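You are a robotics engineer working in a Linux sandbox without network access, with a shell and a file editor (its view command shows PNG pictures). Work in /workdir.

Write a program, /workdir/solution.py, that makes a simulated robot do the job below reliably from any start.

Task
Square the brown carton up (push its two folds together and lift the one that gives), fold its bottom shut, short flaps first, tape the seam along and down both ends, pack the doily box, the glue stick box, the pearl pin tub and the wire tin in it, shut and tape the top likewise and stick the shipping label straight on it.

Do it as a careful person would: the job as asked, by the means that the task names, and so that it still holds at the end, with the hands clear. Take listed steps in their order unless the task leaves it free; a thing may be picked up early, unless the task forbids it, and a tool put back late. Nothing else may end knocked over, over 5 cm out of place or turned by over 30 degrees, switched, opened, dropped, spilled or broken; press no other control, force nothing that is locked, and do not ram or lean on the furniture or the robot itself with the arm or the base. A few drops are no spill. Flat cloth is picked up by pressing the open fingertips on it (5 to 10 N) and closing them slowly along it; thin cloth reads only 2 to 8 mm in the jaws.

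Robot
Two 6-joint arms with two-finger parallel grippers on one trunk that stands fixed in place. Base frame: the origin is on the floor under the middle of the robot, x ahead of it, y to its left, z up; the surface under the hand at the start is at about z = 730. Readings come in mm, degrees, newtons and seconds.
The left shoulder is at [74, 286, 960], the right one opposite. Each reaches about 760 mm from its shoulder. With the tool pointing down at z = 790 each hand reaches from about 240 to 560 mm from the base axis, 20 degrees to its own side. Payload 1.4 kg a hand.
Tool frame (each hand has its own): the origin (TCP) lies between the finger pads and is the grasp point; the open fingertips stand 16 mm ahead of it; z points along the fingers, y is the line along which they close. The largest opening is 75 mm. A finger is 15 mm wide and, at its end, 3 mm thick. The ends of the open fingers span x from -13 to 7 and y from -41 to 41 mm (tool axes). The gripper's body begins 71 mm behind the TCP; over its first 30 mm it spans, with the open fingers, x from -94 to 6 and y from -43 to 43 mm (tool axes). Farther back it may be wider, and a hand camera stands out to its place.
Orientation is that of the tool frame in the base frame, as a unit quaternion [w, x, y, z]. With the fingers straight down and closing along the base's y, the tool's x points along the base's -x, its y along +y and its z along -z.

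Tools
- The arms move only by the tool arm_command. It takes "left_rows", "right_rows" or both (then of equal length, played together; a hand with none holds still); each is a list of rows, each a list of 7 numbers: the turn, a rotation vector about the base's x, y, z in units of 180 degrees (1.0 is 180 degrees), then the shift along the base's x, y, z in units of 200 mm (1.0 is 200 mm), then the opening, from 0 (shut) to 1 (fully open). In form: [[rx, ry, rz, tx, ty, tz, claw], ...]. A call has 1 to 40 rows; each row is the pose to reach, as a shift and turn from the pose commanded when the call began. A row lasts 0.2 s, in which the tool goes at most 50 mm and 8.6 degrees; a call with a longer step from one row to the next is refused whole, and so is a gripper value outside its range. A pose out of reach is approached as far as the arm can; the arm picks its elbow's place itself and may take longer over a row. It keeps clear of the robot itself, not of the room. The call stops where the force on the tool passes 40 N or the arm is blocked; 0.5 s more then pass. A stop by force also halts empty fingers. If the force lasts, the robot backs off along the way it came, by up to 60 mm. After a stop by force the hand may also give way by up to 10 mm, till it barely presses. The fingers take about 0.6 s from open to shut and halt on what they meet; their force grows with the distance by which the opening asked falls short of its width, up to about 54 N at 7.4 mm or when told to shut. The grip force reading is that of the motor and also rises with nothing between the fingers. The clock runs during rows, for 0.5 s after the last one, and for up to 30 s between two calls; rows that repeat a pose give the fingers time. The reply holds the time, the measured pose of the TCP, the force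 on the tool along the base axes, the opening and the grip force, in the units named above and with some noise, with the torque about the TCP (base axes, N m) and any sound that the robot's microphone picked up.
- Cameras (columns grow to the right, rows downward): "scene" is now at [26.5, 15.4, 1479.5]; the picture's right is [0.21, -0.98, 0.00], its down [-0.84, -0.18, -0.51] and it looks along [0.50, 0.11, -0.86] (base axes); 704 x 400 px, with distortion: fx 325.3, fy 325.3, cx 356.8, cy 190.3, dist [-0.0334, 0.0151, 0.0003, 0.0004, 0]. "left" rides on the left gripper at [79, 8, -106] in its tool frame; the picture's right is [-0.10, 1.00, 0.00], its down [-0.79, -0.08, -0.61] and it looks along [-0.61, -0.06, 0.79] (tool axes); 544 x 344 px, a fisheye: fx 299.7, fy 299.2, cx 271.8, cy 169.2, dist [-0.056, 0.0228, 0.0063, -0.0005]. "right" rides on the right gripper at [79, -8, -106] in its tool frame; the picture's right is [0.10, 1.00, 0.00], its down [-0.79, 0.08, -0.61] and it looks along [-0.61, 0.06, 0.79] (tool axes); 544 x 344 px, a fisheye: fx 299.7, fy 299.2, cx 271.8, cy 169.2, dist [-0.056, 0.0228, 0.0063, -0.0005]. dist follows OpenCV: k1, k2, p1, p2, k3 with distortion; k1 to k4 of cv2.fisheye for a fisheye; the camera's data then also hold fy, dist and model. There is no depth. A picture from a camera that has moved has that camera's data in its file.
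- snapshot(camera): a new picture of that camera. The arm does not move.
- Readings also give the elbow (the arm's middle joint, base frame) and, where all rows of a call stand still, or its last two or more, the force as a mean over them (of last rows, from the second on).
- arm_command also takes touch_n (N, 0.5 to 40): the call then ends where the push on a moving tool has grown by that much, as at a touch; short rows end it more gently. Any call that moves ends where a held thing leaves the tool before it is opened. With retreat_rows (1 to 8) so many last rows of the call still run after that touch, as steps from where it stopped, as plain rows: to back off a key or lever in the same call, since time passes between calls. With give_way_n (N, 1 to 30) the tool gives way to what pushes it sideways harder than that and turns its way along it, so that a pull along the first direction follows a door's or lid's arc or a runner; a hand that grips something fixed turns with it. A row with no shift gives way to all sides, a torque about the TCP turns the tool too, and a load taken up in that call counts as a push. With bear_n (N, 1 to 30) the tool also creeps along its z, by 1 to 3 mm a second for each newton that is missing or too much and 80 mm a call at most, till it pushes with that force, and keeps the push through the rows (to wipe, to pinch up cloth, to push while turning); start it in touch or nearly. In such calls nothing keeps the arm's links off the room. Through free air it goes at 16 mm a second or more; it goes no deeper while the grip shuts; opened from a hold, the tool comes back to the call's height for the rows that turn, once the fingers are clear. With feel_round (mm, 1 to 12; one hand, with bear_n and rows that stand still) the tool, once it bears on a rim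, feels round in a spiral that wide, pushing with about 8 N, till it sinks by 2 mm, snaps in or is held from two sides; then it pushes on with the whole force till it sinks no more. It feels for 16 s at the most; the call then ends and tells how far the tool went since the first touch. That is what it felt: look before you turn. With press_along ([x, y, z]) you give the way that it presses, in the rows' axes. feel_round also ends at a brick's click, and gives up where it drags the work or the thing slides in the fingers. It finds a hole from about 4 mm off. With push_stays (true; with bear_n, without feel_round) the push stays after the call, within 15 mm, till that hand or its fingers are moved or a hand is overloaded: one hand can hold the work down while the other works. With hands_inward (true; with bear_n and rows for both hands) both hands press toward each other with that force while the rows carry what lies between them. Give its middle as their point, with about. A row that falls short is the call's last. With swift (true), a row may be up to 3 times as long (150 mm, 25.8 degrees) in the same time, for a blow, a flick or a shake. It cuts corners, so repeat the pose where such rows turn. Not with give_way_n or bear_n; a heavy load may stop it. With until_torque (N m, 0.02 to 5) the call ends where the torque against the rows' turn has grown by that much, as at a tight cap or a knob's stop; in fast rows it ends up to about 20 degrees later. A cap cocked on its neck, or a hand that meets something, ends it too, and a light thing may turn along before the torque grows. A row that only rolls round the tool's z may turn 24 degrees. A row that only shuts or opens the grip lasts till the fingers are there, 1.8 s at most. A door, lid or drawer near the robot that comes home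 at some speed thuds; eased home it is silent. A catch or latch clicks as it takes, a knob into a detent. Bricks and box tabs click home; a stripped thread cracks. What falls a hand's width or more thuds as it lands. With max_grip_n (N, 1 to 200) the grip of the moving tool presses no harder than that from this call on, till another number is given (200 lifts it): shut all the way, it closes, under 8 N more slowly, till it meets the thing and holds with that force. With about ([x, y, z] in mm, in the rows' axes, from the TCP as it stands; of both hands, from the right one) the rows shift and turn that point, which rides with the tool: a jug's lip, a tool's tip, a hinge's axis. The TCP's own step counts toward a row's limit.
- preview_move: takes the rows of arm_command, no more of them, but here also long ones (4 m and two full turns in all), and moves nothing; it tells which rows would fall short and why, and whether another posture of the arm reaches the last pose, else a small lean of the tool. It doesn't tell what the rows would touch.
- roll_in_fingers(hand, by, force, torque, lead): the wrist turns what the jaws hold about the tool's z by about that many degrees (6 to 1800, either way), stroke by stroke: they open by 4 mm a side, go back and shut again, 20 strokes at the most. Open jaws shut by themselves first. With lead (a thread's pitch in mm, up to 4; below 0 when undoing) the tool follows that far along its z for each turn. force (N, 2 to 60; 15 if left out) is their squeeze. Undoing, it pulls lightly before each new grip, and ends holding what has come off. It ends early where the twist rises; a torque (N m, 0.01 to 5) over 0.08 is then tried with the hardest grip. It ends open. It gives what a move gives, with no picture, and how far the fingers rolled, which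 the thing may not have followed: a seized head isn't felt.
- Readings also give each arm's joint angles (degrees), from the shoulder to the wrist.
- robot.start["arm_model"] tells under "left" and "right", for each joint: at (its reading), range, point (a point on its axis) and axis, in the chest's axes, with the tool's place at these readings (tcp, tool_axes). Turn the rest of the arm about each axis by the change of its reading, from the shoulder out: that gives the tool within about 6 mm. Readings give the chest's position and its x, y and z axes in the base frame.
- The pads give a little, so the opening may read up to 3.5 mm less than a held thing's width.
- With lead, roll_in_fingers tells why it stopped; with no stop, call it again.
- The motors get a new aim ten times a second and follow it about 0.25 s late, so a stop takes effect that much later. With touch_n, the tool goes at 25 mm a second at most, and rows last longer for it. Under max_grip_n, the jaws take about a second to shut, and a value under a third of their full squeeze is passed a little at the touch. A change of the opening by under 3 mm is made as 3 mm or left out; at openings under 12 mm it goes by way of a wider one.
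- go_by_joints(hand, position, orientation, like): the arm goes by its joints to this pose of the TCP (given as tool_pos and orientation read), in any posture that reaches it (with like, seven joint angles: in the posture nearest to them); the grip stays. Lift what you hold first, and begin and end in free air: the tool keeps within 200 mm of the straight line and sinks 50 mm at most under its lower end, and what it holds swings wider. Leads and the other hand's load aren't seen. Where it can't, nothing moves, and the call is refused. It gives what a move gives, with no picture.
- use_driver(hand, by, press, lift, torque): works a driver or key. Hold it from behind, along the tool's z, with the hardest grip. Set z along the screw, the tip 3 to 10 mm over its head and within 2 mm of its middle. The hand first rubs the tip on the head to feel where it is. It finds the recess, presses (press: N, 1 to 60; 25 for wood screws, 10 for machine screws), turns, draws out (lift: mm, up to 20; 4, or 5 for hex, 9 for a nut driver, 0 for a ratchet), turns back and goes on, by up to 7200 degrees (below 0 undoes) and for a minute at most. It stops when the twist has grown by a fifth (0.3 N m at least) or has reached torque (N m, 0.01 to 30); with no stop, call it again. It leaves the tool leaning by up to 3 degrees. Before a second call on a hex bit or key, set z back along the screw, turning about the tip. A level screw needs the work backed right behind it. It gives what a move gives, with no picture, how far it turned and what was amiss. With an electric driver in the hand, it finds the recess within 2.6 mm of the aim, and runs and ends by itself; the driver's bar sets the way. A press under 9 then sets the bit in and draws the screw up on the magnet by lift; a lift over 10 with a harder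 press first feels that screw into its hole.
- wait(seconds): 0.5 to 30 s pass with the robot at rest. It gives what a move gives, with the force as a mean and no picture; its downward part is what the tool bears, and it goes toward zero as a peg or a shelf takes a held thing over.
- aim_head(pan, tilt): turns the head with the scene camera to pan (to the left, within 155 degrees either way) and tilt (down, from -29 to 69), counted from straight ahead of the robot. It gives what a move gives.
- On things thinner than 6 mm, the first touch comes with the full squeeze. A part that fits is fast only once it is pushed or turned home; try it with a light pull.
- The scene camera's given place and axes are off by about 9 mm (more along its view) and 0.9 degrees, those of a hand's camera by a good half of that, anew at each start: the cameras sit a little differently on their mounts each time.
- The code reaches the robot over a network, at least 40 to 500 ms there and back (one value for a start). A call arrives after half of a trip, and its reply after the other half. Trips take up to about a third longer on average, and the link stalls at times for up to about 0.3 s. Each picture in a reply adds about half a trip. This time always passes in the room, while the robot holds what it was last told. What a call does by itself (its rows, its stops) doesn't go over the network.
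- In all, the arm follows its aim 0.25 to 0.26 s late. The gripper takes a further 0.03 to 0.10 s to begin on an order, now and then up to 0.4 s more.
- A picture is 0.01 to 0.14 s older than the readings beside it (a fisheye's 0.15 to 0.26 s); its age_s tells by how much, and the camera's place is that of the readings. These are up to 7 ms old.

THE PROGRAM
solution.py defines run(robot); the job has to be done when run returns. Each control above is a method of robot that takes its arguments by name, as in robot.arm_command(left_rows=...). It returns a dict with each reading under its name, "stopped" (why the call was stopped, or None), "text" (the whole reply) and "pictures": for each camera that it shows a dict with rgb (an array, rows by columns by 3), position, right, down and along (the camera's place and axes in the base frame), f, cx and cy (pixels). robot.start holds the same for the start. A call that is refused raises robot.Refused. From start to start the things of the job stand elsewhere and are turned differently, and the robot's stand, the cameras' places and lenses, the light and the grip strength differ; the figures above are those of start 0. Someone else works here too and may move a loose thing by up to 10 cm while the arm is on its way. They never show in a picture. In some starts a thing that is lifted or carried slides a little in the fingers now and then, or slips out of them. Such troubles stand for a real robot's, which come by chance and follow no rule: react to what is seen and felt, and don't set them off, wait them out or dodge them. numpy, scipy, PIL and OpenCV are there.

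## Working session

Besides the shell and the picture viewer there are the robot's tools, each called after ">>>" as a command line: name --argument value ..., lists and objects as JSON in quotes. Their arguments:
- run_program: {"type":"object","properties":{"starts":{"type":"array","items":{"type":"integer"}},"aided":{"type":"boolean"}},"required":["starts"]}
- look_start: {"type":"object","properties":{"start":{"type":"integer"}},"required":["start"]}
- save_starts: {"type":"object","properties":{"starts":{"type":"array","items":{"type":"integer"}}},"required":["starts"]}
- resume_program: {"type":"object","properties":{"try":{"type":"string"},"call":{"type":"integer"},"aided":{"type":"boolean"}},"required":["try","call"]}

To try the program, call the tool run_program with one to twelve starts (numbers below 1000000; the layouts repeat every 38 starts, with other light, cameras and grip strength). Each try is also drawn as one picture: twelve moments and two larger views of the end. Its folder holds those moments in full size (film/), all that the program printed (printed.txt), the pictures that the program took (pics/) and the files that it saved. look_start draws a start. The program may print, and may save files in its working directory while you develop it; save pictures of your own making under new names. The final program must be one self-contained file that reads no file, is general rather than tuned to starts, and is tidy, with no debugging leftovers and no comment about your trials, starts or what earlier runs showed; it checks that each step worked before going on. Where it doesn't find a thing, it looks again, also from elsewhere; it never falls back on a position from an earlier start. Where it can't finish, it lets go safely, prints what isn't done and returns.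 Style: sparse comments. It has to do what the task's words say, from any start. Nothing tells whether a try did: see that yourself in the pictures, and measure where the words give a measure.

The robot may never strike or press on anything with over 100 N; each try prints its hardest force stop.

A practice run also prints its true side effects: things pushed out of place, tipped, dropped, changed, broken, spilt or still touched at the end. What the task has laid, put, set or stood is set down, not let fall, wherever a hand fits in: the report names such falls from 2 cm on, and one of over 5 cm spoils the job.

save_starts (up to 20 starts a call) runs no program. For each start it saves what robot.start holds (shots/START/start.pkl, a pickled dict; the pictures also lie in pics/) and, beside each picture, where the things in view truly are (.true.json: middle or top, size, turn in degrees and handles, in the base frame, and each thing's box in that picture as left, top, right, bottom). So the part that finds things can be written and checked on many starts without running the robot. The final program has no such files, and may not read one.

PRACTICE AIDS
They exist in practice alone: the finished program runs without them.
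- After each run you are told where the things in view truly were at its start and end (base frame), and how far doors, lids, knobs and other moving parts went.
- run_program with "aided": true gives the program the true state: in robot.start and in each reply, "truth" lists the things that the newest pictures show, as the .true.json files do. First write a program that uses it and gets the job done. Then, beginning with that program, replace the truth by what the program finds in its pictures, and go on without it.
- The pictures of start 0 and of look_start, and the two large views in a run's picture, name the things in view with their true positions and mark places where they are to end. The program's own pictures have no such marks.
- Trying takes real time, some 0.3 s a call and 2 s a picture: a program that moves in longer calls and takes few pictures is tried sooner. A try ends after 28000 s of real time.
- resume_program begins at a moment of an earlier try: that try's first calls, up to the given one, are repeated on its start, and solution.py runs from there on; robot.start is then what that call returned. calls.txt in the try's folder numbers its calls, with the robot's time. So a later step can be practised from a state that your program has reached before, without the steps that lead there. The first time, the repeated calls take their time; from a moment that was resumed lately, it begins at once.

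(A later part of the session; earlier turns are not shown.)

```bash
cd /workdir/dev; cat core.py room.py
```

```text
import math
import re
from contextlib import suppress
from functools import partial
from itertools import product
import numpy as np
import cv2
from scipy.spatial.transform import Rotation as Rot

TABLE = 730.0
X, Y, Z = np.eye(3)
HANDS = ('left', 'right')
STIFFNESS = np.array([270.0, 310, 270, 15.5, 12.2, 9.3])  # N m per radian
FLEX = np.array([0, 0.12, 0.05, 0.5, 0.75, 1.0])  # degrees per N m that the motors don't read
LEAST_BEND = 12.0  # of the elbow
WORKPLACE = np.array([380.0, -50, TABLE])


TRACE = []  # dev


def trace(*a):  # dev
    TRACE and TRACE[0](*a)  # dev


class Upset(Exception):
    """A step went otherwise than planned and may be tried again."""


class Short(Upset):
    """An arm didn't reach a pose."""


class Stuck(Exception):
    """The job can't go on."""


def vec(*a):
    return np.array(a, float)


def unit(v):
    return np.asarray(v, float) / np.linalg.norm(v)


def cross(a, b):
    return vec(a[1] * b[2] - a[2] * b[1], a[2] * b[0] - a[0] * b[2], a[0] * b[1] - a[1] * b[0])


def turn(axis, deg):
    return spin(unit(axis) * deg)


def rotvec(R):
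    return Rot.from_matrix(R).as_rotvec()


def angle(R):
    return math.degrees(np.linalg.norm(rotvec(R)))


def spin(degrees):
    return cv2.Rodrigues(np.radians(degrees))[0]


def heading(deg):
    return vec(math.cos(math.radians(deg)), math.sin(math.radians(deg)), 0)


def bearing(v):
    return math.degrees(math.atan2(v[1], v[0]))


def wrap(deg, period=360.0):
    return (deg + period / 2) % period - period / 2


def frame(z, y):
    """Tool axes with the fingers along z, closing as nearly as possible along y."""
    z = unit(z)
    y = unit(y - z * np.dot(y, z))
    return np.column_stack([cross(y, z), y, z])


def down(yaw=0.0, pitch=0.0, roll=0.0):
    """Fingers down, swung forward by pitch and to the left by roll, the whole turned by yaw."""
    return turn(Z, yaw) @ turn(Y, -pitch) @ turn(X, roll) @ np.diag([-1.0, 1.0, -1.0])


HOME = {'left': (vec(280, 410, 1000), down(0, 15)), 'right': (vec(270, -440, 1000), down(0, 15))}


class Kinematics:
    """Closed-form joint angles of one arm, with the lengths taken from the robot's arm model."""

    def __init__(self, model, chest):
        pt = np.array(model['point']) + chest
        ax = np.array(model['axis'])
        tool = np.array(model['tool_axes'])
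        self.sign = np.sign(ax[0][2])
        self.base = vec(pt[0][0], pt[0][1], pt[1][2])
        self.lead = np.linalg.norm((pt[1] - self.base)[:2])
        self.upper = np.linalg.norm(pt[3] - pt[1])
        self.fore = np.linalg.norm(pt[4] - pt[3])
        wrist = pt[6] + ax[6] * np.dot(pt[5] - pt[6], ax[6])
        self.link = np.linalg.norm(wrist - pt[4])
        self.wrist = tool @ (wrist - np.array(model['tcp']) - chest)
        used = [0, 1, 3, 4, 5, 6]
        self.range = np.array(model['range'])[used]
        self.zero = np.zeros(6)
        self.zero = np.array(model['at'])[used] - self.solve(np.array(model['tcp']) + chest, tool.T)[0]
        self.stretched = self.zero[2] + LEAST_BEND
        self.range[2, 0] = self.stretched - 5
        self.error = np.zeros(12)  # joint offsets, then shift and turn of the arm's base
        self.load = 0.0, np.zeros(3)  # weight in the hand, and its place in the tool's frame

    def solve(self, p, R):
        """Joint angles and the places of shoulder, elbow, wrist pitch and wrist yaw; None if out of reach."""
        w = p + R @ self.wrist
        e = unit((w - self.base) * [1, 1, 0])
        n = cross(Z, e)
        z = R[:, 2]
        d = unit(z - n * np.dot(z, n))
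        j4 = w - self.link * d
        s = self.base + self.lead * e
        r, h = np.dot(j4 - s, e), j4[2] - s[2]
        span = math.hypot(r, h)
        if not abs(self.upper - self.fore) + 1 < span < self.upper + self.fore:
            return None, None
        up = math.atan2(h, r) + math.acos((self.upper ** 2 + span ** 2 - self.fore ** 2) / (2 * self.upper * span))
        elbow = s + self.upper * (math.cos(up) * e + math.sin(up) * Z)
        fore = math.atan2(j4[2] - elbow[2], np.dot(j4 - elbow, e))
        dip = math.atan2(d[2], np.dot(d, e))
        a5 = cross(d, n)
        q = np.degrees([self.sign * math.atan2(e[1], e[0]), -up, up - fore, fore - dip,
                        -self.sign * math.asin(np.dot(z, n)),
                        -self.sign * math.atan2(np.dot(a5, R[:, 1]), np.dot(a5, R[:, 0]))])
        return wrap(q + self.zero), np.array([s, elbow, j4, w])

    def forward(self, q):
        """Tool pose at these joint angles, with each joint's axis and a point on it."""
        q = q - self.zero
        e = heading(self.sign * q[0])
        n = cross(Z, e)
        s = self.base + self.lead * e
        elbow = s + self.upper * turn(n, q[1]) @ e
        j4 = elbow + self.fore * turn(n, q[1] + q[2]) @ e
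        d = turn(n, q[1] + q[2] + q[3]) @ e
        w = j4 + self.link * d
        a5 = cross(d, n)
        z = turn(a5, -self.sign * q[4]) @ d
        x = turn(z, self.sign * q[5]) @ a5
        R = np.column_stack([x, cross(z, x), z])
        axes = np.array([self.sign * Z, n, n, n, -self.sign * a5, self.sign * z])
        return w - R @ self.wrist, R, axes, np.array([self.base, s, elbow, j4, w, w])

    def levers(self, q, at):
        """Motion of a point on the tool for each joint's turn (mm per radian)."""
        _, _, axes, points = self.forward(q)
        return np.cross(axes, at - points)

    def torque(self, q, weight, at):
        p, R = self.forward(q)[:2]
        return self.levers(q, p + R @ at) @ Z * -weight / 1000

    def droop(self, q):
        return FLEX * (self.torque(q, 8.0, vec(-25, 0, -95)) + self.torque(q, *self.load))

    def true(self, p, R, error=None):
        """Where the tool is when the motors read this pose."""
        error = self.error if error is None else error
        q = self.solve(p, R)[0]
        if q is not None:
            p, R = self.forward(q + self.droop(q) + error[:6])[:2]
        T = spin(error[9:])
        return WORKPLACE + T @ (p - WORKPLACE) + error[6:9], T @ R

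    def read(self, p, R):
        """What the motors have to be told for the tool to come to this pose."""
        T = spin(self.error[9:]).T
        p, R = WORKPLACE + T @ (p - WORKPLACE - self.error[6:9]), T @ R
        q = self.solve(p, R)[0]
        if q is None:
            return p, R
        q = q - self.error[:6]
        return self.forward(q - self.droop(q) - np.degrees(self.torque(q, *self.load) / STIFFNESS))[:2]

    def within(self, p, R):
        """The place, drawn back if it lies a little beyond the stretched arm."""
        out = unit((p - self.base) * [1, 1, 0])
        for back in range(20):
            q = self.solve(*self.read(p - out * back, R))[0]
            if q is not None and q[2] > self.stretched:
                return p - out * back
        return p

    def command(self, p, R):
        """What to tell the motors for a pose; the tool is turned as far as the wrist's stops need it."""
        p, R = self.read(self.within(p, R), R)
        for _ in range(8):
            q = self.solve(p, R)[0]
            if q is None:
                raise Short('out of reach')
            allowed = np.r_[q[:3], np.clip(q[3:], self.range[3:, 0] + 1.5, self.range[3:, 1] - 1.5)]
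            if np.abs(allowed - q).max() < 0.5:
                break
            R = self.forward(allowed)[1]
        return p, R

    def between(self, a, b, t):
        """A pose on the way from a to b; a wide turn takes the way of the joints, which keeps it off their stops."""
        p, R = blend(a, b, t)
        if angle(b[1] @ a[1].T) > 90:
            first, last = self.solve(*a[:2])[0], self.solve(*b[:2])[0]
            if first is not None and last is not None:
                R = self.forward(first + (last - first) * t)[1]
        return p, R

    def pressing(self, p, R, force, at=None):
        """The pose to command so that the soft joints push with this force while the tool is at (p, R)."""
        q = self.solve(p, R)[0]
        if q is None:
            return p, R
        torque = self.levers(q, p if at is None else at) @ force / 1000
        return self.forward(q + np.degrees(torque / STIFFNESS) + FLEX * torque)[:2]

    def margin(self, p, R):
        """Degrees left to the nearest joint stop (negative: not reachable)."""
        q = self.solve(*self.read(p, R))[0]
        if q is None:
            return -99.0
        return float(np.minimum(q - self.range[:, 0], self.range[:, 1] - q).min())


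class Camera:
    """A picture with its lens and its pose (columns of R: right, down, along)."""

    def __init__(self, pic, name=None):
        self.name = name
        self.rgb = np.asarray(pic['rgb'])
        self.p = np.array(pic['position'], float)
        self.R = Rot.from_matrix(np.column_stack([pic['right'], pic['down'], pic['along']])).as_matrix()
        self.given = self.p, self.R
        self.K = np.array([[pic['f'], 0, pic['cx']], [0, pic.get('fy', pic['f']), pic['cy']], [0, 0, 1.0]])
        self.dist = np.array(pic.get('dist', np.zeros(5)), float)
        self.fisheye = pic.get('model') == 'fisheye'

    def project(self, pts):
        pts = np.asarray(pts, float)
        c = (pts.reshape(-1, 3) - self.p) @ self.R
        k = self.dist
        if self.fisheye:
            r = np.hypot(c[:, 0], c[:, 1]) + 1e-9
            t = np.minimum(np.arctan2(r, c[:, 2]), 1.5)
            xy = c[:, :2] * (t * np.polyval([k[3], k[2], k[1], k[0], 1], t * t) / r)[:, None]
        else:
            x, y = (c[:, :2] / np.maximum(c[:, 2:], 1.0)).T
            s = x * x + y * y
            g = 1 + k[0] * s + k[1] * s * s + k[4] * s ** 3
            xy = np.column_stack([x * g + 2 * k[2] * x * y + k[3] * (s + 2 * x * x),
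                                  y * g + k[2] * (s + 2 * y * y) + 2 * k[3] * x * y])
        return (xy * self.K.diagonal()[:2] + self.K[:2, 2]).reshape(pts.shape[:-1] + (2,))

    def rays(self, px):
        px = np.asarray(px, float)
        if self.fisheye:
            xy = (px.reshape(-1, 2) - self.K[:2, 2]) / self.K.diagonal()[:2]
            r = np.linalg.norm(xy, axis=1) + 1e-9
            t = r.copy()
            for _ in range(12):
                t = r / np.polyval([*self.dist[3::-1], 1], t * t)
            d = np.column_stack([xy * (np.sin(t) / r)[:, None], np.cos(t)])
        else:
            xy = cv2.undistortPoints(px.reshape(-1, 1, 2), self.K, self.dist).reshape(-1, 2)
            d = np.column_stack([xy, np.ones(len(xy))])
            d /= np.linalg.norm(d, axis=1)[:, None]
        return (d @ self.R.T).reshape(px.shape[:-1] + (3,))

    def on_plane(self, px, z):
        d = self.rays(px)
        return self.p + d * ((z - self.p[2]) / d[..., 2])[..., None]


def blend(a, b, t):
    return a[0] + (b[0] - a[0]) * t, Rot.from_rotvec(rotvec(b[1] @ a[1].T) * t).as_matrix() @ a[1]


def nearest(path, p, R, by):
    """The pose on a path that is closest to the given one, shifted by so much."""
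    poses = [blend(a, b, t) for a, b in zip(path, path[1:]) for t in np.linspace(0, 1, 21)]
    return min(poses, key=lambda q: np.sum((q[0] - p - by) ** 2) + angle(q[1] @ R.T) ** 2)


class Rig:
    """Both arms, driven by absolute poses (p, R) with the opening in mm."""

    def __init__(self, robot):
        self.robot = robot
        self.state = robot.start
        chest = np.array(robot.start['chest position'])
        self.kin = {h: Kinematics(robot.start['arm_model'][h], chest) for h in HANDS}
        self.order = {h: self.reading(h) for h in HANDS}
        self.aim = {h: self.pose(h) for h in HANDS}
        self.jaws = {h: 75.0 if self.opening(h) > 70 else self.opening(h) for h in HANDS}
        self.lens_error = {name: np.zeros(6) for name in ('scene', *HANDS)}
        self.mount = {}
        for h in HANDS:
            cam, (p, R) = Camera(robot.start['pictures'][h], h), self.reading(h)
            self.mount[h] = R.T @ (cam.p - p), R.T @ cam.R

    def reading(self, h):
        w, x, y, z = self.state[h + '_orientation']
        return np.array(self.state[h + '_tool_pos']), Rot.from_quat([x, y, z, w]).as_matrix()

    def pose(self, h):
        return self.kin[h].true(*self.reading(h))

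    def opening(self, h):
        return self.state[h + '_opening']

    def force(self, h):
        return np.array(self.state.get(h + '_mean force', self.state[h + '_ft_force']))

    def snap(self, name):
        if name in HANDS:
            self.wait(0.5)
        cam = Camera(self.robot.snapshot(camera=name)['pictures'][name], name)
        cam.p, cam.R = self.viewpoint(cam, self.lens_error[name])
        return cam

    def viewpoint(self, cam, lens_error, arm_error=None):
        """Where a picture was truly taken from."""
        p, R = cam.given
        if cam.name in HANDS:
            at, turned = self.mount[cam.name]
            p, R = self.kin[cam.name].true(p - R @ turned.T @ at, R @ turned.T, arm_error)
            p, R = p + R @ at, R @ turned
        return p + R @ lens_error[:3], R @ spin(lens_error[3:])

    def wait(self, seconds):
        self.state = self.robot.wait(seconds=seconds)

    def play(self, tracks, carrying=False, **options):
        """tracks: hand -> one (p, R, opening) a row. Returns whether it ended at a touch that was asked for."""
        count = len(next(iter(tracks.values())))
        first = stops = 0
        while first < count:
            rows, orders = {}, {}
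            for h, track in tracks.items():
                p0, R0 = last = self.order[h]
                orders[h] = []
                for p, R, jaws in track[first:first + 40]:
                    goal = self.kin[h].command(p, R)
                    size = max(np.linalg.norm(goal[0] - last[0]) / 49.5, angle(goal[1] @ last[1].T) / 8.5)
                    last = blend(last, goal, 1 / size) if size > 1 else goal
                    orders[h].append((*last, jaws))
                rows[h + '_rows'] = [[*map(float, rotvec(R @ R0.T) / math.pi), *map(float, (p - p0) / 200),
                                      float(np.clip(jaws / 75, 0, 1))] for p, R, jaws in orders[h]]
            lead = {h: self.order[h][0] - self.reading(h)[0] for h in tracks}
            self.state = self.robot.arm_command(**rows, **options)
            short = [text for key, text in self.state.items() if 'out of reach' in key]
            why = self.state['stopped'] or ' '.join(short)
            touched = 'as much as was asked' in why
            row = re.search(r'row (\d+)', why)
            played = min(int(row[1]), 40) if row else 40
            for h, track in tracks.items():
                done = [(*self.aim[h], self.jaws[h])] + track[first:first + played]
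                told = [self.order[h]] + orders[h][:played]
                self.aim[h], self.jaws[h], self.order[h] = done[-1][:2], done[-1][2], told[-1][:2]
                if why:
                    by, back = (0, -4) if touched else (lead[h], -2)
                    self.aim[h], self.order[h] = nearest(done[back:], *self.pose(h), by), nearest(told[back:], *self.reading(h), by)
            for h in HANDS:
                if 'now the measured one' in why and h + ' hand' in why:
                    self.aim[h], self.order[h] = self.pose(h), self.reading(h)
            if touched:
                return True
            miss = re.search(r'short by ([\d.]+) mm', why)
            if not why:
                first += 40
            elif stops < 6 and (float(miss[1]) < 10 if miss else 'held thing left' in why and not carrying):
                rest = {h: track[min(first + played, count) - (not miss):] for h, track in tracks.items()}
                if not all(rest.values()):
                    break
                onward = self.rows_to({h: track[:1] for h, track in rest.items()}, 20.0, 6.0)
                tracks = {h: onward[h] + rest[h][1:] for h in rest}
                first, count, stops = 0, len(next(iter(tracks.values()))), stops + 1
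            else:
                raise (Short if short else Upset)(why)
        return False

    def rows_to(self, paths, step, spin):
        tracks = {h: [] for h in paths}
        last = {h: (*self.aim[h], self.jaws[h]) for h in paths}
        for points in zip(*paths.values()):
            goal = {h: (np.array(w[0], float), w[1], w[2] if len(w) > 2 else last[h][2]) for h, w in zip(paths, points)}
            n = 1
            for h in paths:
                halfway = self.kin[h].between(last[h], goal[h], 0.5)[1]
                turned = angle(halfway @ last[h][1].T) + angle(goal[h][1] @ halfway.T)
                n = max(n, math.ceil(max(np.linalg.norm(goal[h][0] - last[h][0]) / step, turned / spin) - 1e-6))
            for h in paths:
                tracks[h] += [(*self.kin[h].between(last[h], goal[h], k / n), last[h][2] + (goal[h][2] - last[h][2]) * k / n)
                              for k in range(1, n + 1)]
            last = goal
        return tracks

    def follow(self, paths, step=30.0, spin=7.0, **options):
        """paths: hand -> waypoints (p, R[, opening]); the hands pass their waypoints together."""
        return self.play(self.rows_to(paths, step, spin), **options)

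    def move(self, h, p=None, R=None, jaws=None, **options):
        goal = (self.aim[h][0] if p is None else p, self.aim[h][1] if R is None else R,
                self.jaws[h] if jaws is None else jaws)
        return self.follow({h: [goal]}, **options)

    def feel(self, h, path, force, near, step=5.0):
        """Follows a path till the tool touches. Friction can feign a touch, so one not near the end has to repeat itself."""
        for _ in range(4):
            was = self.pose(h)[0]
            touched = self.follow({h: path}, step=step, touch_n=force)
            at = self.pose(h)[0]
            if not touched or at[2] - path[-1][0][2] < near or np.linalg.norm(at - was) < 2.5:
                break
            path = path[-1:]
        return touched

    def eased(self, h, p, R, margin=14):
        """The pose, with the fingers swung away from the shoulder as far as the joints need it."""
        kin = self.kin[h]
        out = unit((p - kin.base) * [1, 1, 0])
        for back in range(0, 200, 15):
            at = p - out * back
            best = max((turn(cross(out, Z), deg) @ R for deg in range(0, 46, 5)), key=lambda R: min(kin.margin(at, R), margin))
            if kin.margin(at, best) > 2:
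                return at, best
        return p, R

    def rise(self, h, height, aside=(0, 0, 0), **options):
        """Straight up at first, then eased."""
        p, R = self.aim[h]
        return self.follow({h: [(p + Z * min(height, 30), R), self.eased(h, p + Z * height + aside, R)]}, **options)

    def home(self, *hands):
        """Brings the hands out of the way, and pins their commanded poses there, which stops have left uncertain."""
        away = [h for h in hands or HANDS if np.linalg.norm(self.aim[h][0] - HOME[h][0]) > 5]
        if away:
            self.follow({h: [self.eased(h, p + Z * max(0, 1000 - p[2]), R), HOME[h]] for h in away for p, R in [self.aim[h]]},
                        step=45, spin=8)
        for h in away:
            p, R = self.order[h]
            with suppress(self.robot.Refused):
                self.state = self.robot.go_by_joints(hand=h, position=p.tolist(), like=self.state[h + '_joint angles'],
                                                     orientation=np.roll(Rot.from_matrix(R).as_quat(), 1).tolist())

    def shift(self, h, by, **options):
        return self.move(h, self.aim[h][0] + by, **options)

    def lag(self, h):
        """What to add to a goal so that the joints' friction leaves the tool on it."""
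        return np.clip(self.aim[h][0] - self.pose(h)[0], -10, 10) * 0.7

    def settle(self, h, p, **options):
        """Makes up for what the joints' friction has left of the way to p."""
        miss = np.clip(p - self.pose(h)[0], -9, 9)
        if np.abs(miss).max() > 2:
            self.shift(h, miss * 0.9, **options)

    def grip(self, h, jaws, force=200):
        return self.play({h: [(*self.aim[h], jaws)] * 2}, max_grip_n=force)
from core import *

LENGTH, WIDTH, HEIGHT, FLAP, BOARD = 200.0, 140.0, 91.0, 70.5, 3.5
SHORT_HEIGHT, FLOOR = 84.0, 7.0
TALL, LOW = 161.5, 92.75  # the upper long hinges, with the lower flaps open and shut
DOILIES, GLUE, TUB, TIN = 'doily box', 'glue stick box', 'pearl pin tub', 'wire tin'
GUN, UPTURNED_GUN, LABEL, POSTER = 'tape gun', 'upturned tape gun', 'shipping label', 'poster'
FLAT, TUBE, CARTON = 'flat carton', 'lying carton', 'carton'
SIZE = {DOILIES: (105, 54, 32), GLUE: (108, 40, 22), TUB: (52, 52, 35), TIN: (51, 51, 26)}
ROUND = (TUB, TIN)
FALLEN = {GUN: (UPTURNED_GUN,)}  # the other ways in which a thing may lie

# Upright prisms in each thing's own frame: middle x and y, turn, length, width, corner radius, height.
SHAPE = {name: [(0, 0, 0, l, w, w / 2 * (name in ROUND), h)] for name, (l, w, h) in SIZE.items()}
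SHAPE[GUN] = [(-89, -17, 0, 128, 24, 0, 48), (36.5, 10, 0, 105, 105, 52, 58), (110, -33, -30, 96, 40, 10, 56)]
SHAPE[UPTURNED_GUN] = np.array(SHAPE[GUN]) * (1, -1, -1, 1, 1, 1, 1)
SHAPE[LABEL] = [(0, 26, 0, 120, 118, 0, 75), (0, 0, 0, 76, 114, 0, 76)]
SHAPE[FLAT] = [(70, 0, 0, 347, 232, 0, 10)]
SHAPE[TUBE] = [(10, 0, 0, 230, 232, 0, 147)]
SHAPE[CARTON] = [(0, 0, 0, 207, 147, 0, 165)]
SHAPE[POSTER] = [(25 + 40 * k, 0, 0, 50, 420, 0, 70 + 70 * k) for k in range(4)]


def axes(yaw):
    return heading(yaw), heading(yaw + 90)


def tilted(a, b, deg):
    return a * math.cos(math.radians(deg)) + b * math.sin(math.radians(deg))


def prisms(name, c, yaw):
    out = np.array(SHAPE[name], float)
    out[:, :2] = c[:2] + out[:, :2] @ turn(Z, yaw)[:2, :2].T
    out[:, 2] += yaw
    return out


def gaps(points, blocks):
    """Distance of each point from the nearest prism."""
    x, y = (points[..., None, :2] - blocks[:, :2]).T
    cos, sin = (f(np.radians(blocks[:, 2])) for f in (np.cos, np.sin))
    a = np.abs(x.T * cos + y.T * sin) - blocks[:, 3] / 2 + blocks[:, 5]
    b = np.abs(y.T * cos - x.T * sin) - blocks[:, 4] / 2 + blocks[:, 5]
    aside = np.hypot(np.maximum(a, 0), np.maximum(b, 0)) + np.minimum(np.maximum(a, b), 0) - blocks[:, 5]
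    return np.maximum(aside, points[..., 2:] - TABLE - blocks[:, 6]).min(-1)


def footprint(blocks, spacing=20):
    """Points on the table that cover the prisms."""
    out = []
    for x, y, yaw, length, width, radius, _ in blocks:
        a, b = np.meshgrid(*(np.linspace(-s / 2, s / 2, int(s / spacing) + 2) for s in (length, width)))
        u, v = axes(yaw)
        pts = vec(x, y, TABLE) + a.reshape(-1, 1) * u + b.reshape(-1, 1) * v
        out.append(pts[gaps(pts, np.array([[x, y, yaw, length, width, radius, 1]])) < 4])
    return np.vstack(out)


def hand_balls(jaws):
    """The hand as spheres (x, y, z, radius) in the tool's frame; the fingertips come first."""
    finger = ((5.5, 14.5, 1.5), (-6.5, 14.5, 1.5), (3, 0, 4), (-20, 0, 4), (0, -22, 7), (-38, -22, 7),
              (-4, -48, 11), (-45, -48, 11), (-84, -52, 11))
    balls = [(x, s * (jaws / 2 + r), z, r) for x, z, r in finger for s in (-1, 1)]
    balls += [(x, y, -71, 11) for x in (-84, -44, -4) for y in (-33, 0, 33)]
    balls += [(79, 0, -119, 17), (40, 0, -117, 8)] + [(-44, 0, z, 34) for z in (-120, -165, -210)]
    return np.array(balls, float)


def clearance(p, R, jaws, blocks):
    """Room between the hand and the prisms, the robot's own stand and (but for the fingertips) the table."""
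    balls = hand_balls(jaws)
    at = p + balls[:, :3] @ R.T
    room = np.minimum(gaps(at, blocks), np.maximum(at[:, 0] - 172, at[:, 2] - 872))
    room[8:] = np.minimum(room[8:], at[8:, 2] - TABLE)
    return float((room - balls[:, 3]).min())
```

```bash
cd /workdir/dev; cat vision.py shapes.py
```

```text
from room import *


def carton(centre, R, skew=90.0, upper=(0, 0, 0, 0), lower=(0, 0, 0, 0)):
    """The panels as (middle, half sides). R: length, width, tube axis; flaps: left, right, near, far."""
    u, v, w = R.T
    side = tilted(u, v, skew)
    out = tilted(u, v, skew - 90)
    walls = ((-u * LENGTH / 2, -out, side, WIDTH, SHORT_HEIGHT), (u * LENGTH / 2, out, side, WIDTH, SHORT_HEIGHT),
             (-side * WIDTH / 2, -v, u, LENGTH, HEIGHT), (side * WIDTH / 2, v, u, LENGTH, HEIGHT))
    panels = []
    for k, (at, normal, along, length, height) in enumerate(walls):
        middle = centre + at + normal * BOARD / 2
        panels.append([middle, along * (length / 2 + 0.7), w * (height / 2 + 2.5), normal * BOARD / 2])
        for end, angles in ((w, upper), (-w, lower)):
            d = tilted(end, -normal, angles[k])
            panels.append([middle + end * height / 2 + d * (FLAP + 2.5) / 2, along * (length / 2 - 2.8),
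                           d * (FLAP - 2.5) / 2, tilted(normal, end, angles[k]) * BOARD / 2])
    return np.array(panels)


def lying(c, yaw, skew):
    """The tube on its front wall, whose middle is at c."""
    u, v = axes(yaw)
    return carton(c + Z * BOARD + tilted(u, Z, skew) * WIDTH / 2, np.column_stack([u, Z, -v]), skew)


def upright(c, yaw, skew, level, flaps):
    """The carton with its upper hinges at this level."""
    lower = [0 if level == TALL else 90] * 4
    return carton(c + Z * (level - HEIGHT / 2), turn(Z, yaw), skew, flaps, lower)


def tipped(c, yaw, skew):
    """The carton on a long wall, with its shut end away from the robot."""
    u, v = axes(yaw)
    return carton(c + Z * (WIDTH / 2 + BOARD), np.column_stack([u, Z, -v]), skew, lower=[90] * 4)


def corners(panels):
    signs = np.array([(1, a, b, c) for a in (-1, 1) for b in (-1, 1) for c in (-1, 1)])
    return (signs @ panels).reshape(-1, 3)


def chroma(rgb):
    level = np.log(np.asarray(rgb, np.float32) + 6)
    return np.stack([level[..., 0] - level[..., 1], level[..., 2] - level[..., 1]], -1)


def hits(solids, origin, rays):
    """Distance along each ray to each box (inf for a miss)."""
    inverse = np.linalg.inv(solids[:, 1:])
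    o = np.einsum('kj,kji->ki', origin - solids[:, 0], inverse)
    d = np.einsum('nj,kji->nki', rays, inverse) + 1e-12
    a, b = (-1 - o) / d, (1 - o) / d
    enter, leave = np.minimum(a, b).max(2), np.maximum(a, b).min(2)
    return np.where((enter < leave) & (enter > 0), enter, np.inf)


def outline(cam, solids, spacing):
    """Points on the outline of the boxes: their box, place on it, pixel and outward normal."""
    index, local, along = [], [], []
    for k, solid in enumerate(solids):
        for axis in range(3):
            count = int(2 * np.linalg.norm(solid[1 + axis]) / spacing)
            for a, b in ((-1, -1), (-1, 1), (1, -1), (1, 1)):
                for t in (np.arange(count) + 0.5) / max(count, 1) * 2 - 1:
                    index.append(k)
                    local.append([1, *np.roll([t, a, b], axis)])
                    along.append(unit(solid[1 + axis]))
    index, local = np.array(index), np.array(local)
    pts = np.einsum('ni,nij->nj', local, solids[index])
    px = cam.project(pts)
    tangent = cam.project(pts + np.array(along)) - px
    normal = tangent[:, ::-1] * [1, -1] / (np.linalg.norm(tangent, axis=1)[:, None] + 1e-9)
    size = vec(*cam.rgb.shape[1::-1])
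    seen = ((pts - cam.p) @ cam.R[:, 2] > 30) & (px > 4).all(1) & (px < size - 5).all(1)
    index, local, px, normal = index[seen], local[seen], px[seen], normal[seen]
    if not len(px):
        return index, local, px, normal
    free = {s: np.all([np.isinf(hits(solids, cam.p, cam.rays(px + normal * s * d))).all(1) for d in (0.05, 3)], 0) for s in (1, -1)}
    keep = free[1] ^ free[-1]
    return index[keep], local[keep], px[keep], (normal * np.where(free[1], 1, -1)[:, None])[keep]


def find_edges(cam, px, normal, reach):
    """How far along each normal the thing's colour gives way to the table's, and whether it does."""
    d = np.arange(-reach - 4, reach + 4.01, 0.5)
    at = (px[:, None] + normal[:, None] * d[:, None]).astype(np.float32)
    f = cv2.remap(cam.warmth, at[..., 0], at[..., 1], cv2.INTER_LINEAR, borderValue=0.5)
    total = np.cumsum(np.clip(f, -0.1, 1.1), 1)
    n = f.shape[1] - 16
    inside, outside = (total[:, 5:5 + n] - total[:, 0:n]) / 5, (total[:, 15:15 + n] - total[:, 10:10 + n]) / 5
    score = np.where((inside > 0.68) & (outside < 0.28), inside - outside + 1 - 0.3 * np.abs(d[8:-8]) / reach, 0)
    best = score.argmax(1)
    rows = np.arange(len(px))
    window = f[rows[:, None], best[:, None] + np.arange(1, 16)]
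    hi, lo = inside[rows, best][:, None], outside[rows, best][:, None]
    share = np.clip((window - lo) / np.maximum(hi - lo, 0.1), 0, 1)
    return d[best + 8] + (share.sum(1) - 7.5) * 0.5, score[rows, best] > 0


def fit(cams, model, x, prior, reaches=(24, 12, 6, 3, 3), spacing=8.0):
    """model(x) gives the boxes and each camera's pose; prior(x) further residuals. Returns x and the share of good edges."""
    x = np.array(x, float)

    def place(x):
        solids, poses = model(x)
        for cam, (p, R) in zip(cams, poses):
            cam.p, cam.R = p, R
        return solids

    for reach in reaches:
        solids, marks, count = place(x), [], 0
        for cam in cams:
            index, local, px, normal = outline(cam, solids, spacing)
            count += len(px)
            if len(px):
                d, ok = find_edges(cam, px, normal, reach)
                marks.append((cam, index[ok], local[ok], (px + normal * d[:, None])[ok], normal[ok]))

        def residual(x):
            solids = place(x)
            return np.concatenate([((cam.project(np.einsum('ni,nij->nj', local, solids[index])) - px) * normal).sum(1)
                                   for cam, index, local, px, normal in marks] + [prior(x)])

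        r = residual(x)
        n = len(r) - len(prior(x))
        J = np.column_stack([(residual(x + 0.01 * e) - r) / 0.01 for e in np.eye(len(x))])
        step = np.zeros(len(x))
        for scale in np.geomspace(reach, max(0.6, reach / 6), 6):
            w = np.ones(len(r))
            w[:n] = 0.25 / (1 + ((r + J @ step)[:n] / scale) ** 2) ** 2
            step = -np.linalg.solve(J.T @ (J * w[:, None]) + 1e-9 * np.eye(len(x)), J.T @ (r * w))
        x += step
    r = residual(x)[:n]
    fit.last = marks, r, np.linalg.inv(J.T @ (J * w[:, None]) + 1e-9 * np.eye(len(x)))
    return x, np.sum(np.abs(r) < 1.5) / max(count, 1)
from vision import *
from scipy.ndimage import binary_fill_holes, map_coordinates

CELL = 4.0
PALE = 0.3  # paper and walls are less brown than this
GRID = np.stack(np.meshgrid(np.arange(60, 960, CELL), np.arange(-720, 640, CELL), [TABLE], indexing='ij'), -1)[:, :, 0]


def block(x, y, length, width, low, high):
    edge = np.linspace(-0.5, 0.5, 5)
    ring = [(a, b) for a in edge for b in edge if max(abs(a), abs(b)) == 0.5]
    return np.array([(x + a * length, y + b * width, z) for a, b in ring for z in (low, high)])


def drum(x, y, radius, low, high):
    return np.array([vec(x, y, z) + heading(a) * radius for a in range(0, 360, 15) for z in (low, high)])


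# The convex coloured parts of each thing, in its own frame.
PARTS = {DOILIES: [('pink', block(0, 0, 105, 54, 0, 32))], GLUE: [('purple', block(0, 0, 108, 40, 0, 22))],
         TUB: [('teal', drum(0, 0, 26, 27, 35))], TIN: [('yellow', drum(0, 0, 25.5, 0, 26))],
         GUN: [('teal', drum(36.5, 10, 36.5, 55, 55)), ('teal', block(-90, -17, 127, 20, 11, 47))],
         UPTURNED_GUN: [('teal', np.minimum(drum(36.5, -10, 34, 54, 54), (99, -20, 99))), ('teal', block(-95, 17, 117, 19, 8, 42))],
         LABEL: [('white', block(0, 0, 76, 114, 75, 75))] * 2 + [('black', block(0, 26, 110, 108, 75, 75))],
         FLAT: [('card', block(70, 0, 347, 232, 0, 7))]}


def placed(name, x):
    T, at = turn(Z, x[2]).T, vec(x[0], x[1], TABLE)
    return [(colour, at + pts @ T) for colour, pts in PARTS[name]]


def climb(score, x, steps, finest):
    x, scale = np.array(x, float), 1.0
    best = score(x)
    while scale > finest:
        moved = False
        for step in np.diag(steps)[np.flatnonzero(steps)] * scale:
            for sign in (1, -1):
                while (value := score(x + sign * step)) > best + 1e-3:
                    x, best, moved = x + sign * step, value, True
        scale /= 1 if moved else 2
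    return x


def table_tint(cams):
    """The colour of the bare table in one camera's pictures."""
    tints = []
    for cam in cams:
        px = np.stack(np.meshgrid(*(np.arange(0, n, 3) for n in cam.rgb.shape[1::-1])), -1)
        tint = chroma(cv2.blur(cam.rgb, (3, 3)))[::3, ::3]
        good = (cam.rays(px)[..., 2] < -0.2) & (np.abs(cam.on_plane(px, TABLE)[..., :2] - (450, -50)) < (220, 400)).all(2)
        tints.append(tint[good & (cam.rgb[::3, ::3].mean(2) > 85) & (np.abs(tint).max(2) < 0.3)])
    tint = np.vstack(tints)
    warmth = tint[:, 0] - tint[:, 1]
    return np.median(tint[warmth < np.percentile(warmth, 10) + 0.08], 0)


def cells(points):
    """The map's row and column of each point."""
    index = np.rint((points[..., :2] - GRID[0, 0, :2]) / CELL).astype(int)
    return tuple(np.moveaxis(np.clip(index, 0, np.array(GRID.shape[:2]) - 1), -1, 0))


def room_in(mask):
    """For each cell of a map, how far it lies inside the mask."""
    return cv2.distanceTransform(np.pad(mask, 1).astype(np.uint8), cv2.DIST_L2, 5)[1:-1, 1:-1] * CELL


class View:
    """The colours in a picture, counted from the table's, for laying outlines over them."""

    def __init__(self, cam, reference, backdrop=False):
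        self.cam, self.backdrop = cam, backdrop
        self.tint = (chroma(cam.rgb) - reference).astype(np.float32)
        self.light = cam.rgb.mean(2, dtype=np.float32)
        soft = cv2.blur(self.tint, (3, 3))
        self.table = (soft[..., 0] - soft[..., 1] < 0.12) & (np.linalg.norm(soft, axis=2) < 0.2) & (self.light > 70)
        self.level = float(np.median(self.light[self.table])) if self.table.sum() > 500 else 180.0
        self.table &= (self.light > self.level / 2) & (self.light < 249)
        self.dark = (self.light < self.level * 0.55) & (np.linalg.norm(soft, axis=2) < 0.36)
        self.shares, self.sums = {}, {}
        cam.warmth = (self.tint[..., 0] - self.tint[..., 1]) / 0.78

    def share(self, colour):
        """How much of each pixel has this colour; print on it counts with it."""
        if colour not in self.shares:
            if colour in ('white', 'black'):
                share = np.clip((self.light / self.level - 0.6) / 0.5, 0, 1) * (np.linalg.norm(self.tint, axis=2) < 0.4)
                share = 1 - share if colour == 'black' else share
            else:
                value, floor = self.measure(colour)
                pale = PALE if colour == 'card' else 0.0
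                peak, low = (f(cv2.blur(value, (2, 2)), np.ones((5, 5))) for f in (cv2.dilate, cv2.erode))
                low = np.minimum(low, pale)
                share = np.clip((value - low) / (np.maximum(peak, floor) - low) * 1.5 - 0.25, 0, 1) * (peak > pale * 1.2)
            if colour != 'black':
                solid = (share > 0.5).astype(np.uint8)
                solid = solid if colour == 'white' else cv2.morphologyEx(solid, cv2.MORPH_CLOSE, np.ones((3, 3)))
                solid = solid if colour == 'white' else binary_fill_holes(solid).astype(np.uint8)
                share = np.maximum(share, cv2.erode(solid, np.ones((3, 3))))
            self.shares[colour] = share.astype(np.float32)
        return self.shares[colour]

    def measure(self, colour):
        """A value that is high on this colour, and the least that a clear patch of it has."""
        red, blue = self.tint[..., 0], self.tint[..., 1]
        lit = np.clip(self.light / 25 - 1, 0, 1)
        if colour == 'teal':
            glossy = np.minimum(-red - blue, 0.3) * (red < -0.03) * (self.light > 0.6 * self.level)
            return np.maximum(-red * lit, glossy), 0.3
        if colour == 'paper':
            return np.clip(0.62 - red + blue, 0, 0.3) * ~self.dark * (self.light > 0.8 * self.level), 0.3
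        magenta = np.maximum(0.8 * red + 0.6 * blue, 0) * lit
        warm = np.maximum(0.5 * red - 0.87 * blue, 0) * lit
        weight = (magenta if colour in ('pink', 'purple') else warm) ** 4
        core = cv2.blur(self.tint * weight[..., None], (5, 5)) / (cv2.blur(weight, (5, 5)) + 1e-9)[..., None]
        if colour in ('pink', 'purple'):
            hue = np.degrees(np.arctan2(core[..., 1] + 0.1, core[..., 0] - 0.08))
            low, high = (-8, 33) if colour == 'pink' else (33, 80)
            return magenta * (low < hue) * (hue < high), 0.2
        hue, strength = np.degrees(np.arctan2(core[..., 1], core[..., 0])), np.linalg.norm(core, axis=2)
        yellow = (-95 < hue) & (hue < -68) & (strength > 0.5)
        if colour == 'yellow':
            return warm * yellow, 0.6
        brown = warm * (-85 < hue) * (hue < -38) * ~yellow * ~self.dark
        return (np.maximum(brown - 0.55, 0), 0.22) if colour == 'tape' else (np.minimum(brown, 0.5), 0.46)

    def inside(self, colour, pts):
        """Within the outline of a convex body: pixels of that colour, pixels that are surely not, and all."""
        if colour not in self.sums:
            share = self.share(colour)
            bare = cv2.dilate(self.table.astype(np.uint8), np.ones((5, 5))) > 0
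            against = (1 - share) * np.where(bare | (colour in ('white', 'black')), 1, np.where(self.dark, 0.05, 0.3))
            telling = np.logical_not(self.backdrop) if colour == 'card' else 1
            self.sums[colour] = [np.cumsum(np.pad(a * telling, 1), 1) for a in (share, against)]
        hull = cv2.convexHull(self.cam.project(pts).astype(np.float32))[:, 0].astype(float)
        hull = np.vstack([hull, hull[:1]])
        along = np.r_[0, np.cumsum(np.linalg.norm(np.diff(hull, axis=0), axis=1))]
        at = np.union1d(along, np.linspace(0, along[-1], int(min(along[-1] / 1.5, 600)) + 2))
        x, y = (np.interp(at, along, hull[:, k]) for k in (0, 1))
        dy, x, y = np.diff(y), (x[1:] + x[:-1]) / 2, (y[1:] + y[:-1]) / 2
        return vec(*(map_coordinates(a, [y + 1, x + 0.5], order=1, mode='nearest') @ dy for a in self.sums[colour]), x @ dy)

    def cover(self, parts):
        return sum(self.inside(colour, pts) for colour, pts in parts)

    def match(self, model, starts, steps, cost=lambda x: 0.0):
        """The x that puts the parts model(x) best on their colours."""
        def score(x):
            right, wrong, _ = self.cover(model(x))
            return right - wrong - cost(x)

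        rough = [climb(score, x, steps, 0.4) for x in sorted(starts, key=score)[-6:]]
        return climb(score, max(rough, key=score), np.array(steps) / 4, 0.1)

    def blobs(self, colour, height, least=25):
        """The patches of a colour: their place at this height and their pixel count."""
        count, _, stats, middles = cv2.connectedComponentsWithStats((self.share(colour) > 0.5).astype(np.uint8))
        return [(self.cam.on_plane(middles[k], TABLE + height), stats[k, 4]) for k in range(1, count)
                if stats[k, 4] >= least and self.cam.rays(middles[k])[2] < -0.1]

    def plan(self, picture, height=0.0):
        """The picture as a map of the plane at this height."""
        px = self.cam.project(GRID + Z * height).astype(np.float32)
        ahead = (GRID + Z * height - self.cam.p) @ self.cam.R[:, 2] > 30
        return cv2.remap(picture.astype(np.float32), px[..., 0], px[..., 1], cv2.INTER_LINEAR) * ahead

    def label_starts(self, allowed):
        """Where a white patch of the label's size has black on three sides."""
        white = self.plan(self.share('white'), 75)
        near = GRID[:45, :45] - GRID[22, 22] + Z * TABLE
        best = []
        for yaw in range(-180, 0, 10):
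            feeder, label = (gaps(near, part[None]) for part in prisms(LABEL, 0 * Z, yaw))
            paper, rim = label < -2, (label > 4) & (feeder < -4)
            fit = cv2.filter2D(white, -1, paper / paper.sum() - rim / rim.sum()) * allowed(GRID)
            best.append((fit.max(), *GRID.reshape(-1, 3)[fit.argmax(), :2], yaw))
        return [max(best)[1:]]

    def worth(self, name, x):
        """From 0 to 1: how well the picture shows the thing at this place."""
        parts = placed(name, x)
        right, wrong, area = self.cover(parts[:1] if name == LABEL else parts)
        if name == LABEL:
            black, _, top = self.inside(*parts[2])
            return right / area * min(1, black / top / 0.36)
        return (right + (area - right - wrong) / 4) / area

    def refine(self, name, starts):
        return self.match(lambda x: placed(name, x), starts, (6, 6, 0 if name in ROUND else 6))

    def locate(self, name, allowed):
        """The likeliest place (x, y, yaw) of a thing on the table, after its worth."""
        if name == LABEL:
            x = self.refine(name, self.label_starts(allowed))
            return self.worth(name, x), x
        colour, pts = PARTS[name][0]
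        middle = pts.mean(0)
        turns = (0,) if name in ROUND else range(0, 360, 8) if name in (GUN, UPTURNED_GUN) else range(-160, 0, 45)
        found = [(0.0, np.zeros(3))]
        for at, count in self.blobs(colour, middle[2]):
            starts = [vec(*(at - turn(Z, yaw) @ middle)[:2], yaw) for yaw in turns]
            if allowed(at) and 0.25 < count / self.inside(*placed(name, starts[0])[0])[2] < 1.9:
                x = self.refine(name, starts)
                explained = min(1, self.inside(*placed(name, x)[0])[0] / count * 1.15)
                found.append((self.worth(name, x) * explained ** 2, x))
        worth, x = max(found, key=lambda f: f[0])
        if name == FLAT and wrap(x[2]) > 0:
            x = x + vec(*(heading(x[2]) * WIDTH)[:2], 180)
        return worth, vec(*x[:2], wrap(x[2]))
```

```bash
cd /workdir/dev; cat eyes.py
```

```text
from shapes import *

AHEAD = (0, 60)
ARM_SPREAD = vec(1.2, 0.6, 1, 3, 2, 2, 9, 9, 4, 0.5, 0.5, 1)
LENS_SPREAD = {'scene': vec(9, 9, 12, 0.9, 0.9, 0.9), 'left': vec(5, 5, 6, 0.5, 0.5, 0.5), 'right': vec(5, 5, 6, 0.5, 0.5, 0.5)}
POSTURES = {
    'left': ((350, 140, 890, 20, -25, -40), (260, -90, 870, 10, 10, -45), (250, -90, 950, -5, 5, -20),
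             (300, 90, 850, -60, 30, 0), (370, -120, 850, -80, 50, -10), (380, 140, 870, -80, 25, -15),
             (410, 30, 870, -85, -20, 40), (380, 20, 860, -65, 55, 30)),
    'right': ((360, -110, 850, 35, 55, 25), (330, -210, 880, 30, 10, 25), (260, 150, 920, -45, 35, 45),
              (280, 20, 920, -20, -15, 40), (250, -30, 970, -40, -15, 5), (285, -230, 940, -45, 15, 45),
              (400, -50, 860, -30, 50, 0), (330, -240, 940, 40, 0, -45))}
LEAST_WORTH = {GUN: 0.5, UPTURNED_GUN: 0.38}
OPEN, SPRUNG, SHUT = (0, 0, 0, 0), (90, 90, 50, 50), (90, 90, 90, 90)


def place(x):
    return vec(x[0], x[1], TABLE), float(x[2])


def apart(a, b, period=360):
    """Between two places: the distance and the turn."""
    return vec(np.linalg.norm((a[0] - b[0])[:2]), abs(wrap(a[1] - b[1], period)))


class Eyes:
    def __init__(self, rig):
        self.rig = rig
        self.head = None
        self.tints = {}
        self.places, self.lies, self.doubted = {}, {}, {}
        self.bare = self.extent = np.ones(GRID.shape[:2], bool)
        self.backdrop = False  # where the head's usual picture is brown without the carton

    def view(self, name):
        cam = self.rig.snap(name)
        if name not in self.tints:
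            self.tints[name] = table_tint([cam])
        return View(cam, self.tints[name], self.backdrop if name == 'scene' and self.head == AHEAD else False)

    def look(self, way=AHEAD):
        if way != self.head:
            self.head = way
            self.rig.state = self.rig.robot.aim_head(pan=float(way[0]), tilt=float(way[1]))
        return self.view('scene')

    def on_table(self, points):
        return (room_in(~self.extent)[cells(points)] < 25) & (points[..., 0] > 130)

    def blocks(self, *but):
        return np.vstack([prisms(self.lies.get(name, name), *at) for name, at in self.places.items() if name not in but])

    def map_table(self, view):
        """Finds where the table is bare and how far it extends."""
        bare = cv2.morphologyEx((view.plan(view.table) > 0.5).astype(np.uint8), cv2.MORPH_OPEN, np.ones((3, 3)))
        _, patch = cv2.connectedComponents(bare)
        middle = np.bincount(patch[(np.abs(GRID[..., :2] - (450, -50)) < (170, 350)).all(2) & (bare > 0)])
        self.bare = np.isin(patch, np.flatnonzero(middle > 150))
        hull = cv2.convexHull(cv2.findNonZero(self.bare.astype(np.uint8)))
        self.extent = cv2.fillConvexPoly(np.zeros_like(bare), hull, 1) > 0

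    def find_poster(self, view):
        """The largest pale patch on the table; its long near edge is the poster's foot."""
        brown = cv2.dilate((view.share('card') > 0.3).astype(np.uint8), np.ones((3, 3)))
        own = cv2.convexHull(view.cam.project(footprint(prisms(FLAT, *self.places[FLAT]) + (0, 0, 0, 50, 50, 0, 0))).astype(np.int32))
        self.backdrop = cv2.fillConvexPoly(brown, own, 0) > 0
        pale = view.plan((view.light > 0.8 * view.level) & ~view.table & (np.linalg.norm(view.tint, axis=2) < 0.36)) > 0.5
        pale = cv2.morphologyEx((pale & (room_in(self.extent) > 8)).astype(np.uint8), cv2.MORPH_OPEN, np.ones((3, 3)))
        count, patch, stats, _ = cv2.connectedComponentsWithStats(pale)
        if count > 1 and stats[1:, 4].max() * CELL ** 2 > 15000:
            pts = GRID[patch == 1 + stats[1:, 4].argmax()]
            depth = {yaw: pts @ heading(yaw) - np.percentile(pts @ heading(yaw), 1) for yaw in range(-55, 56)}
            yaw = max(depth, key=lambda yaw: np.sum(np.abs(depth[yaw]) < 8))
            u, v = axes(yaw)
            foot = pts[np.abs(depth[yaw] - 6) < 10]
            self.places[POSTER] = u * (foot @ u).min() + v * ((foot @ v).min() + (foot @ v).max()) / 2 + Z * TABLE, yaw

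    def note(self, view, name):
        """Looks for a thing in a picture and keeps its place and the way it lies."""
        best = 0.0
        for lie in (name, *FALLEN.get(name, ())):
            worth, x = view.locate(lie, self.on_table)
            if best < 0.25 and worth - LEAST_WORTH.get(lie, 0.62) > best:
                best, self.places[name], self.lies[name] = worth - LEAST_WORTH.get(lie, 0.62), place(x), lie
        return best > 0

    def survey(self, names):
        view = self.look()
        self.map_table(view)
        for name in names:
            if name == POSTER:
                self.find_poster(view)
            elif not self.note(view, name):
                self.find(name)

    def find(self, name):
        """With the head first, then with the hands' cameras from above."""
        for way in (AHEAD, (30, 55), (-30, 55)):
            if self.note(self.look(way), name):
                return self.places[name]
        for h, side in (('left', 1), ('right', -1))[::1 if name in (DOILIES, GLUE, LABEL) else -1]:
            for x, y, yaw, pitch in ((420, 280, 0, 5), (470, 130, -20, 0), (330, 300, 0, -25)):
                self.rig.follow({h: [(*self.rig.eased(h, vec(x, y * side, 1030), down(yaw * side, pitch)), 75)]}, step=45)
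                if found := self.note(self.view(h), name):
                    break
            self.rig.home(h)
            if found:
                return self.places[name]
        raise Stuck(f"the {name} can't be found")

    def confirm(self, h, name, trust=0.6):
        """Checks with a hand's camera that a thing is still at its place, and corrects that a little."""
        view = self.view(h)
        c, yaw = self.places[name]
        x = view.refine(self.lies[name], [vec(*c[:2], yaw)])
        right, wrong, area = view.cover(placed(self.lies[name], x)[:2 if name == LABEL else None])
        shift, turned = apart(place(x), (c, yaw))
        if right < 0.12 * area or wrong > (0.3 if self.lies[name] == name else 0.6) * right or shift > 16 or turned > 10:
            before, self.doubted[name] = self.doubted.get(name), (c, yaw)
            if before and max(apart(before, (c, yaw), 180)) < 6:  # the head has since seen it there again
                return c, yaw
            raise Upset(f'the {name} has moved')
        self.places[name] = place(vec(*c[:2], yaw) * (1 - trust) + x * trust)
        return self.places[name]

    def calibrate(self):
        """Pictures of the flat carton from many postures tell where the hands and cameras truly are."""
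        rig = self.rig
        c, yaw = self.find(FLAT)
        cams = [self.look(way).cam for way in ((-25, 55), (20, 66), AHEAD)]
        shift = np.clip(c + 70 * heading(yaw) - (380, -80, TABLE), (-5, -70, 0), (50, 60, 0))
        for h in HANDS:
            own = []
            for posture in POSTURES[h]:
                with suppress(Short):
                    rig.move(h, *rig.eased(h, posture[:3] + shift, down(*posture[3:]), 4), 75, step=45, spin=8)
                own.append(rig.snap(h))
            rig.home(h)
            self.tints[h] = table_tint(own)
            cams += [View(cam, self.tints[h]).cam for cam in own]
        if max(apart(self.find(FLAT), (c, yaw))) > 4:
            raise Upset('the carton has moved')
        self.solve(cams, c, yaw)

    def solve(self, cams, c, yaw):
        rig = self.rig
        names = ('scene', *HANDS)
        spread = np.concatenate([vec(30, 30, 10), *(LENS_SPREAD[n] for n in names), ARM_SPREAD, ARM_SPREAD])

        def split(x):
            return dict(zip(names, x[3:21].reshape(3, 6))), dict(zip(HANDS, x[21:].reshape(2, 12)))

        def model(x):
            lens, arm = split(x)
            return (lying(c + vec(*x[:2], 0), yaw + x[2], 2.1),
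                    [rig.viewpoint(cam, lens[cam.name], arm.get(cam.name)) for cam in cams])

        x, share = fit(cams, model, np.zeros(45), lambda x: x / spread, (80, 55, 35, 20, 12, 6, 3, 3))
        if share < 0.25:
            raise Upset("the pictures of the carton don't agree")
        rig.lens_error, arm = split(x)
        for h in HANDS:
            rig.kin[h].error = arm[h]
            rig.aim[h] = rig.kin[h].true(*rig.order[h])
        return x, share

    def carton(self, shape, guesses, loose=(), view=None):
        """Fits shape(c, yaw, skew, further values) to the head's picture.

        guesses: (c, yaw, skew) to begin from; loose: the further values as they are expected.
        Returns c, yaw, skew, these values and how well the outline agrees (0 to 1).
        """
        view = view or self.look()

        def model(x):
            return [('card', corners(shape(*place(x), x[3], *([x[4:]] if len(loose) else []))))]

        def cost(x):
            return np.sum((x[4:] - loose) ** 2) / 60 + 50 * max(0, 2 - x[3])

        starts = [vec(*c[:2], yaw, skew, *loose) for c, yaw, skew in guesses]
        x = view.match(model, starts, (8, 8, 5, 6) + (0,) * len(loose), cost)
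        if len(loose):
            x = view.match(model, [x], (2, 2, 1, 2) + (8,) * len(loose), cost)
        pts = model(x)[0][1]
        right, wrong, area = view.inside('card', pts)
        middle = pts.mean(0)
        spill = view.inside('card', middle + (pts - middle) * 1.15)[0] - right
        there = right > 0.25 * area and self.on_table(middle)
        return *place(x), x[3], x[4:], 1 - (wrong + spill) / (0.2 * area) if there else 0.0

    def expect(self, shape, c, yaw, skew, slack=12):
        """Checks, with the hands already near, that the carton is still at its place."""
        view = self.look()
        x = view.match(lambda x: [('card', corners(shape(*place(x), skew)))], [vec(*c[:2], yaw)], (6, 6, 3),
                       lambda x: 2 * np.hypot(*(x[:2] - c[:2])) + 2 * abs(x[2] - yaw))
        if (apart(place(x), (c, yaw)) > vec(slack, slack / 1.5)).any():
            raise Upset('the carton has moved')
        return x
```

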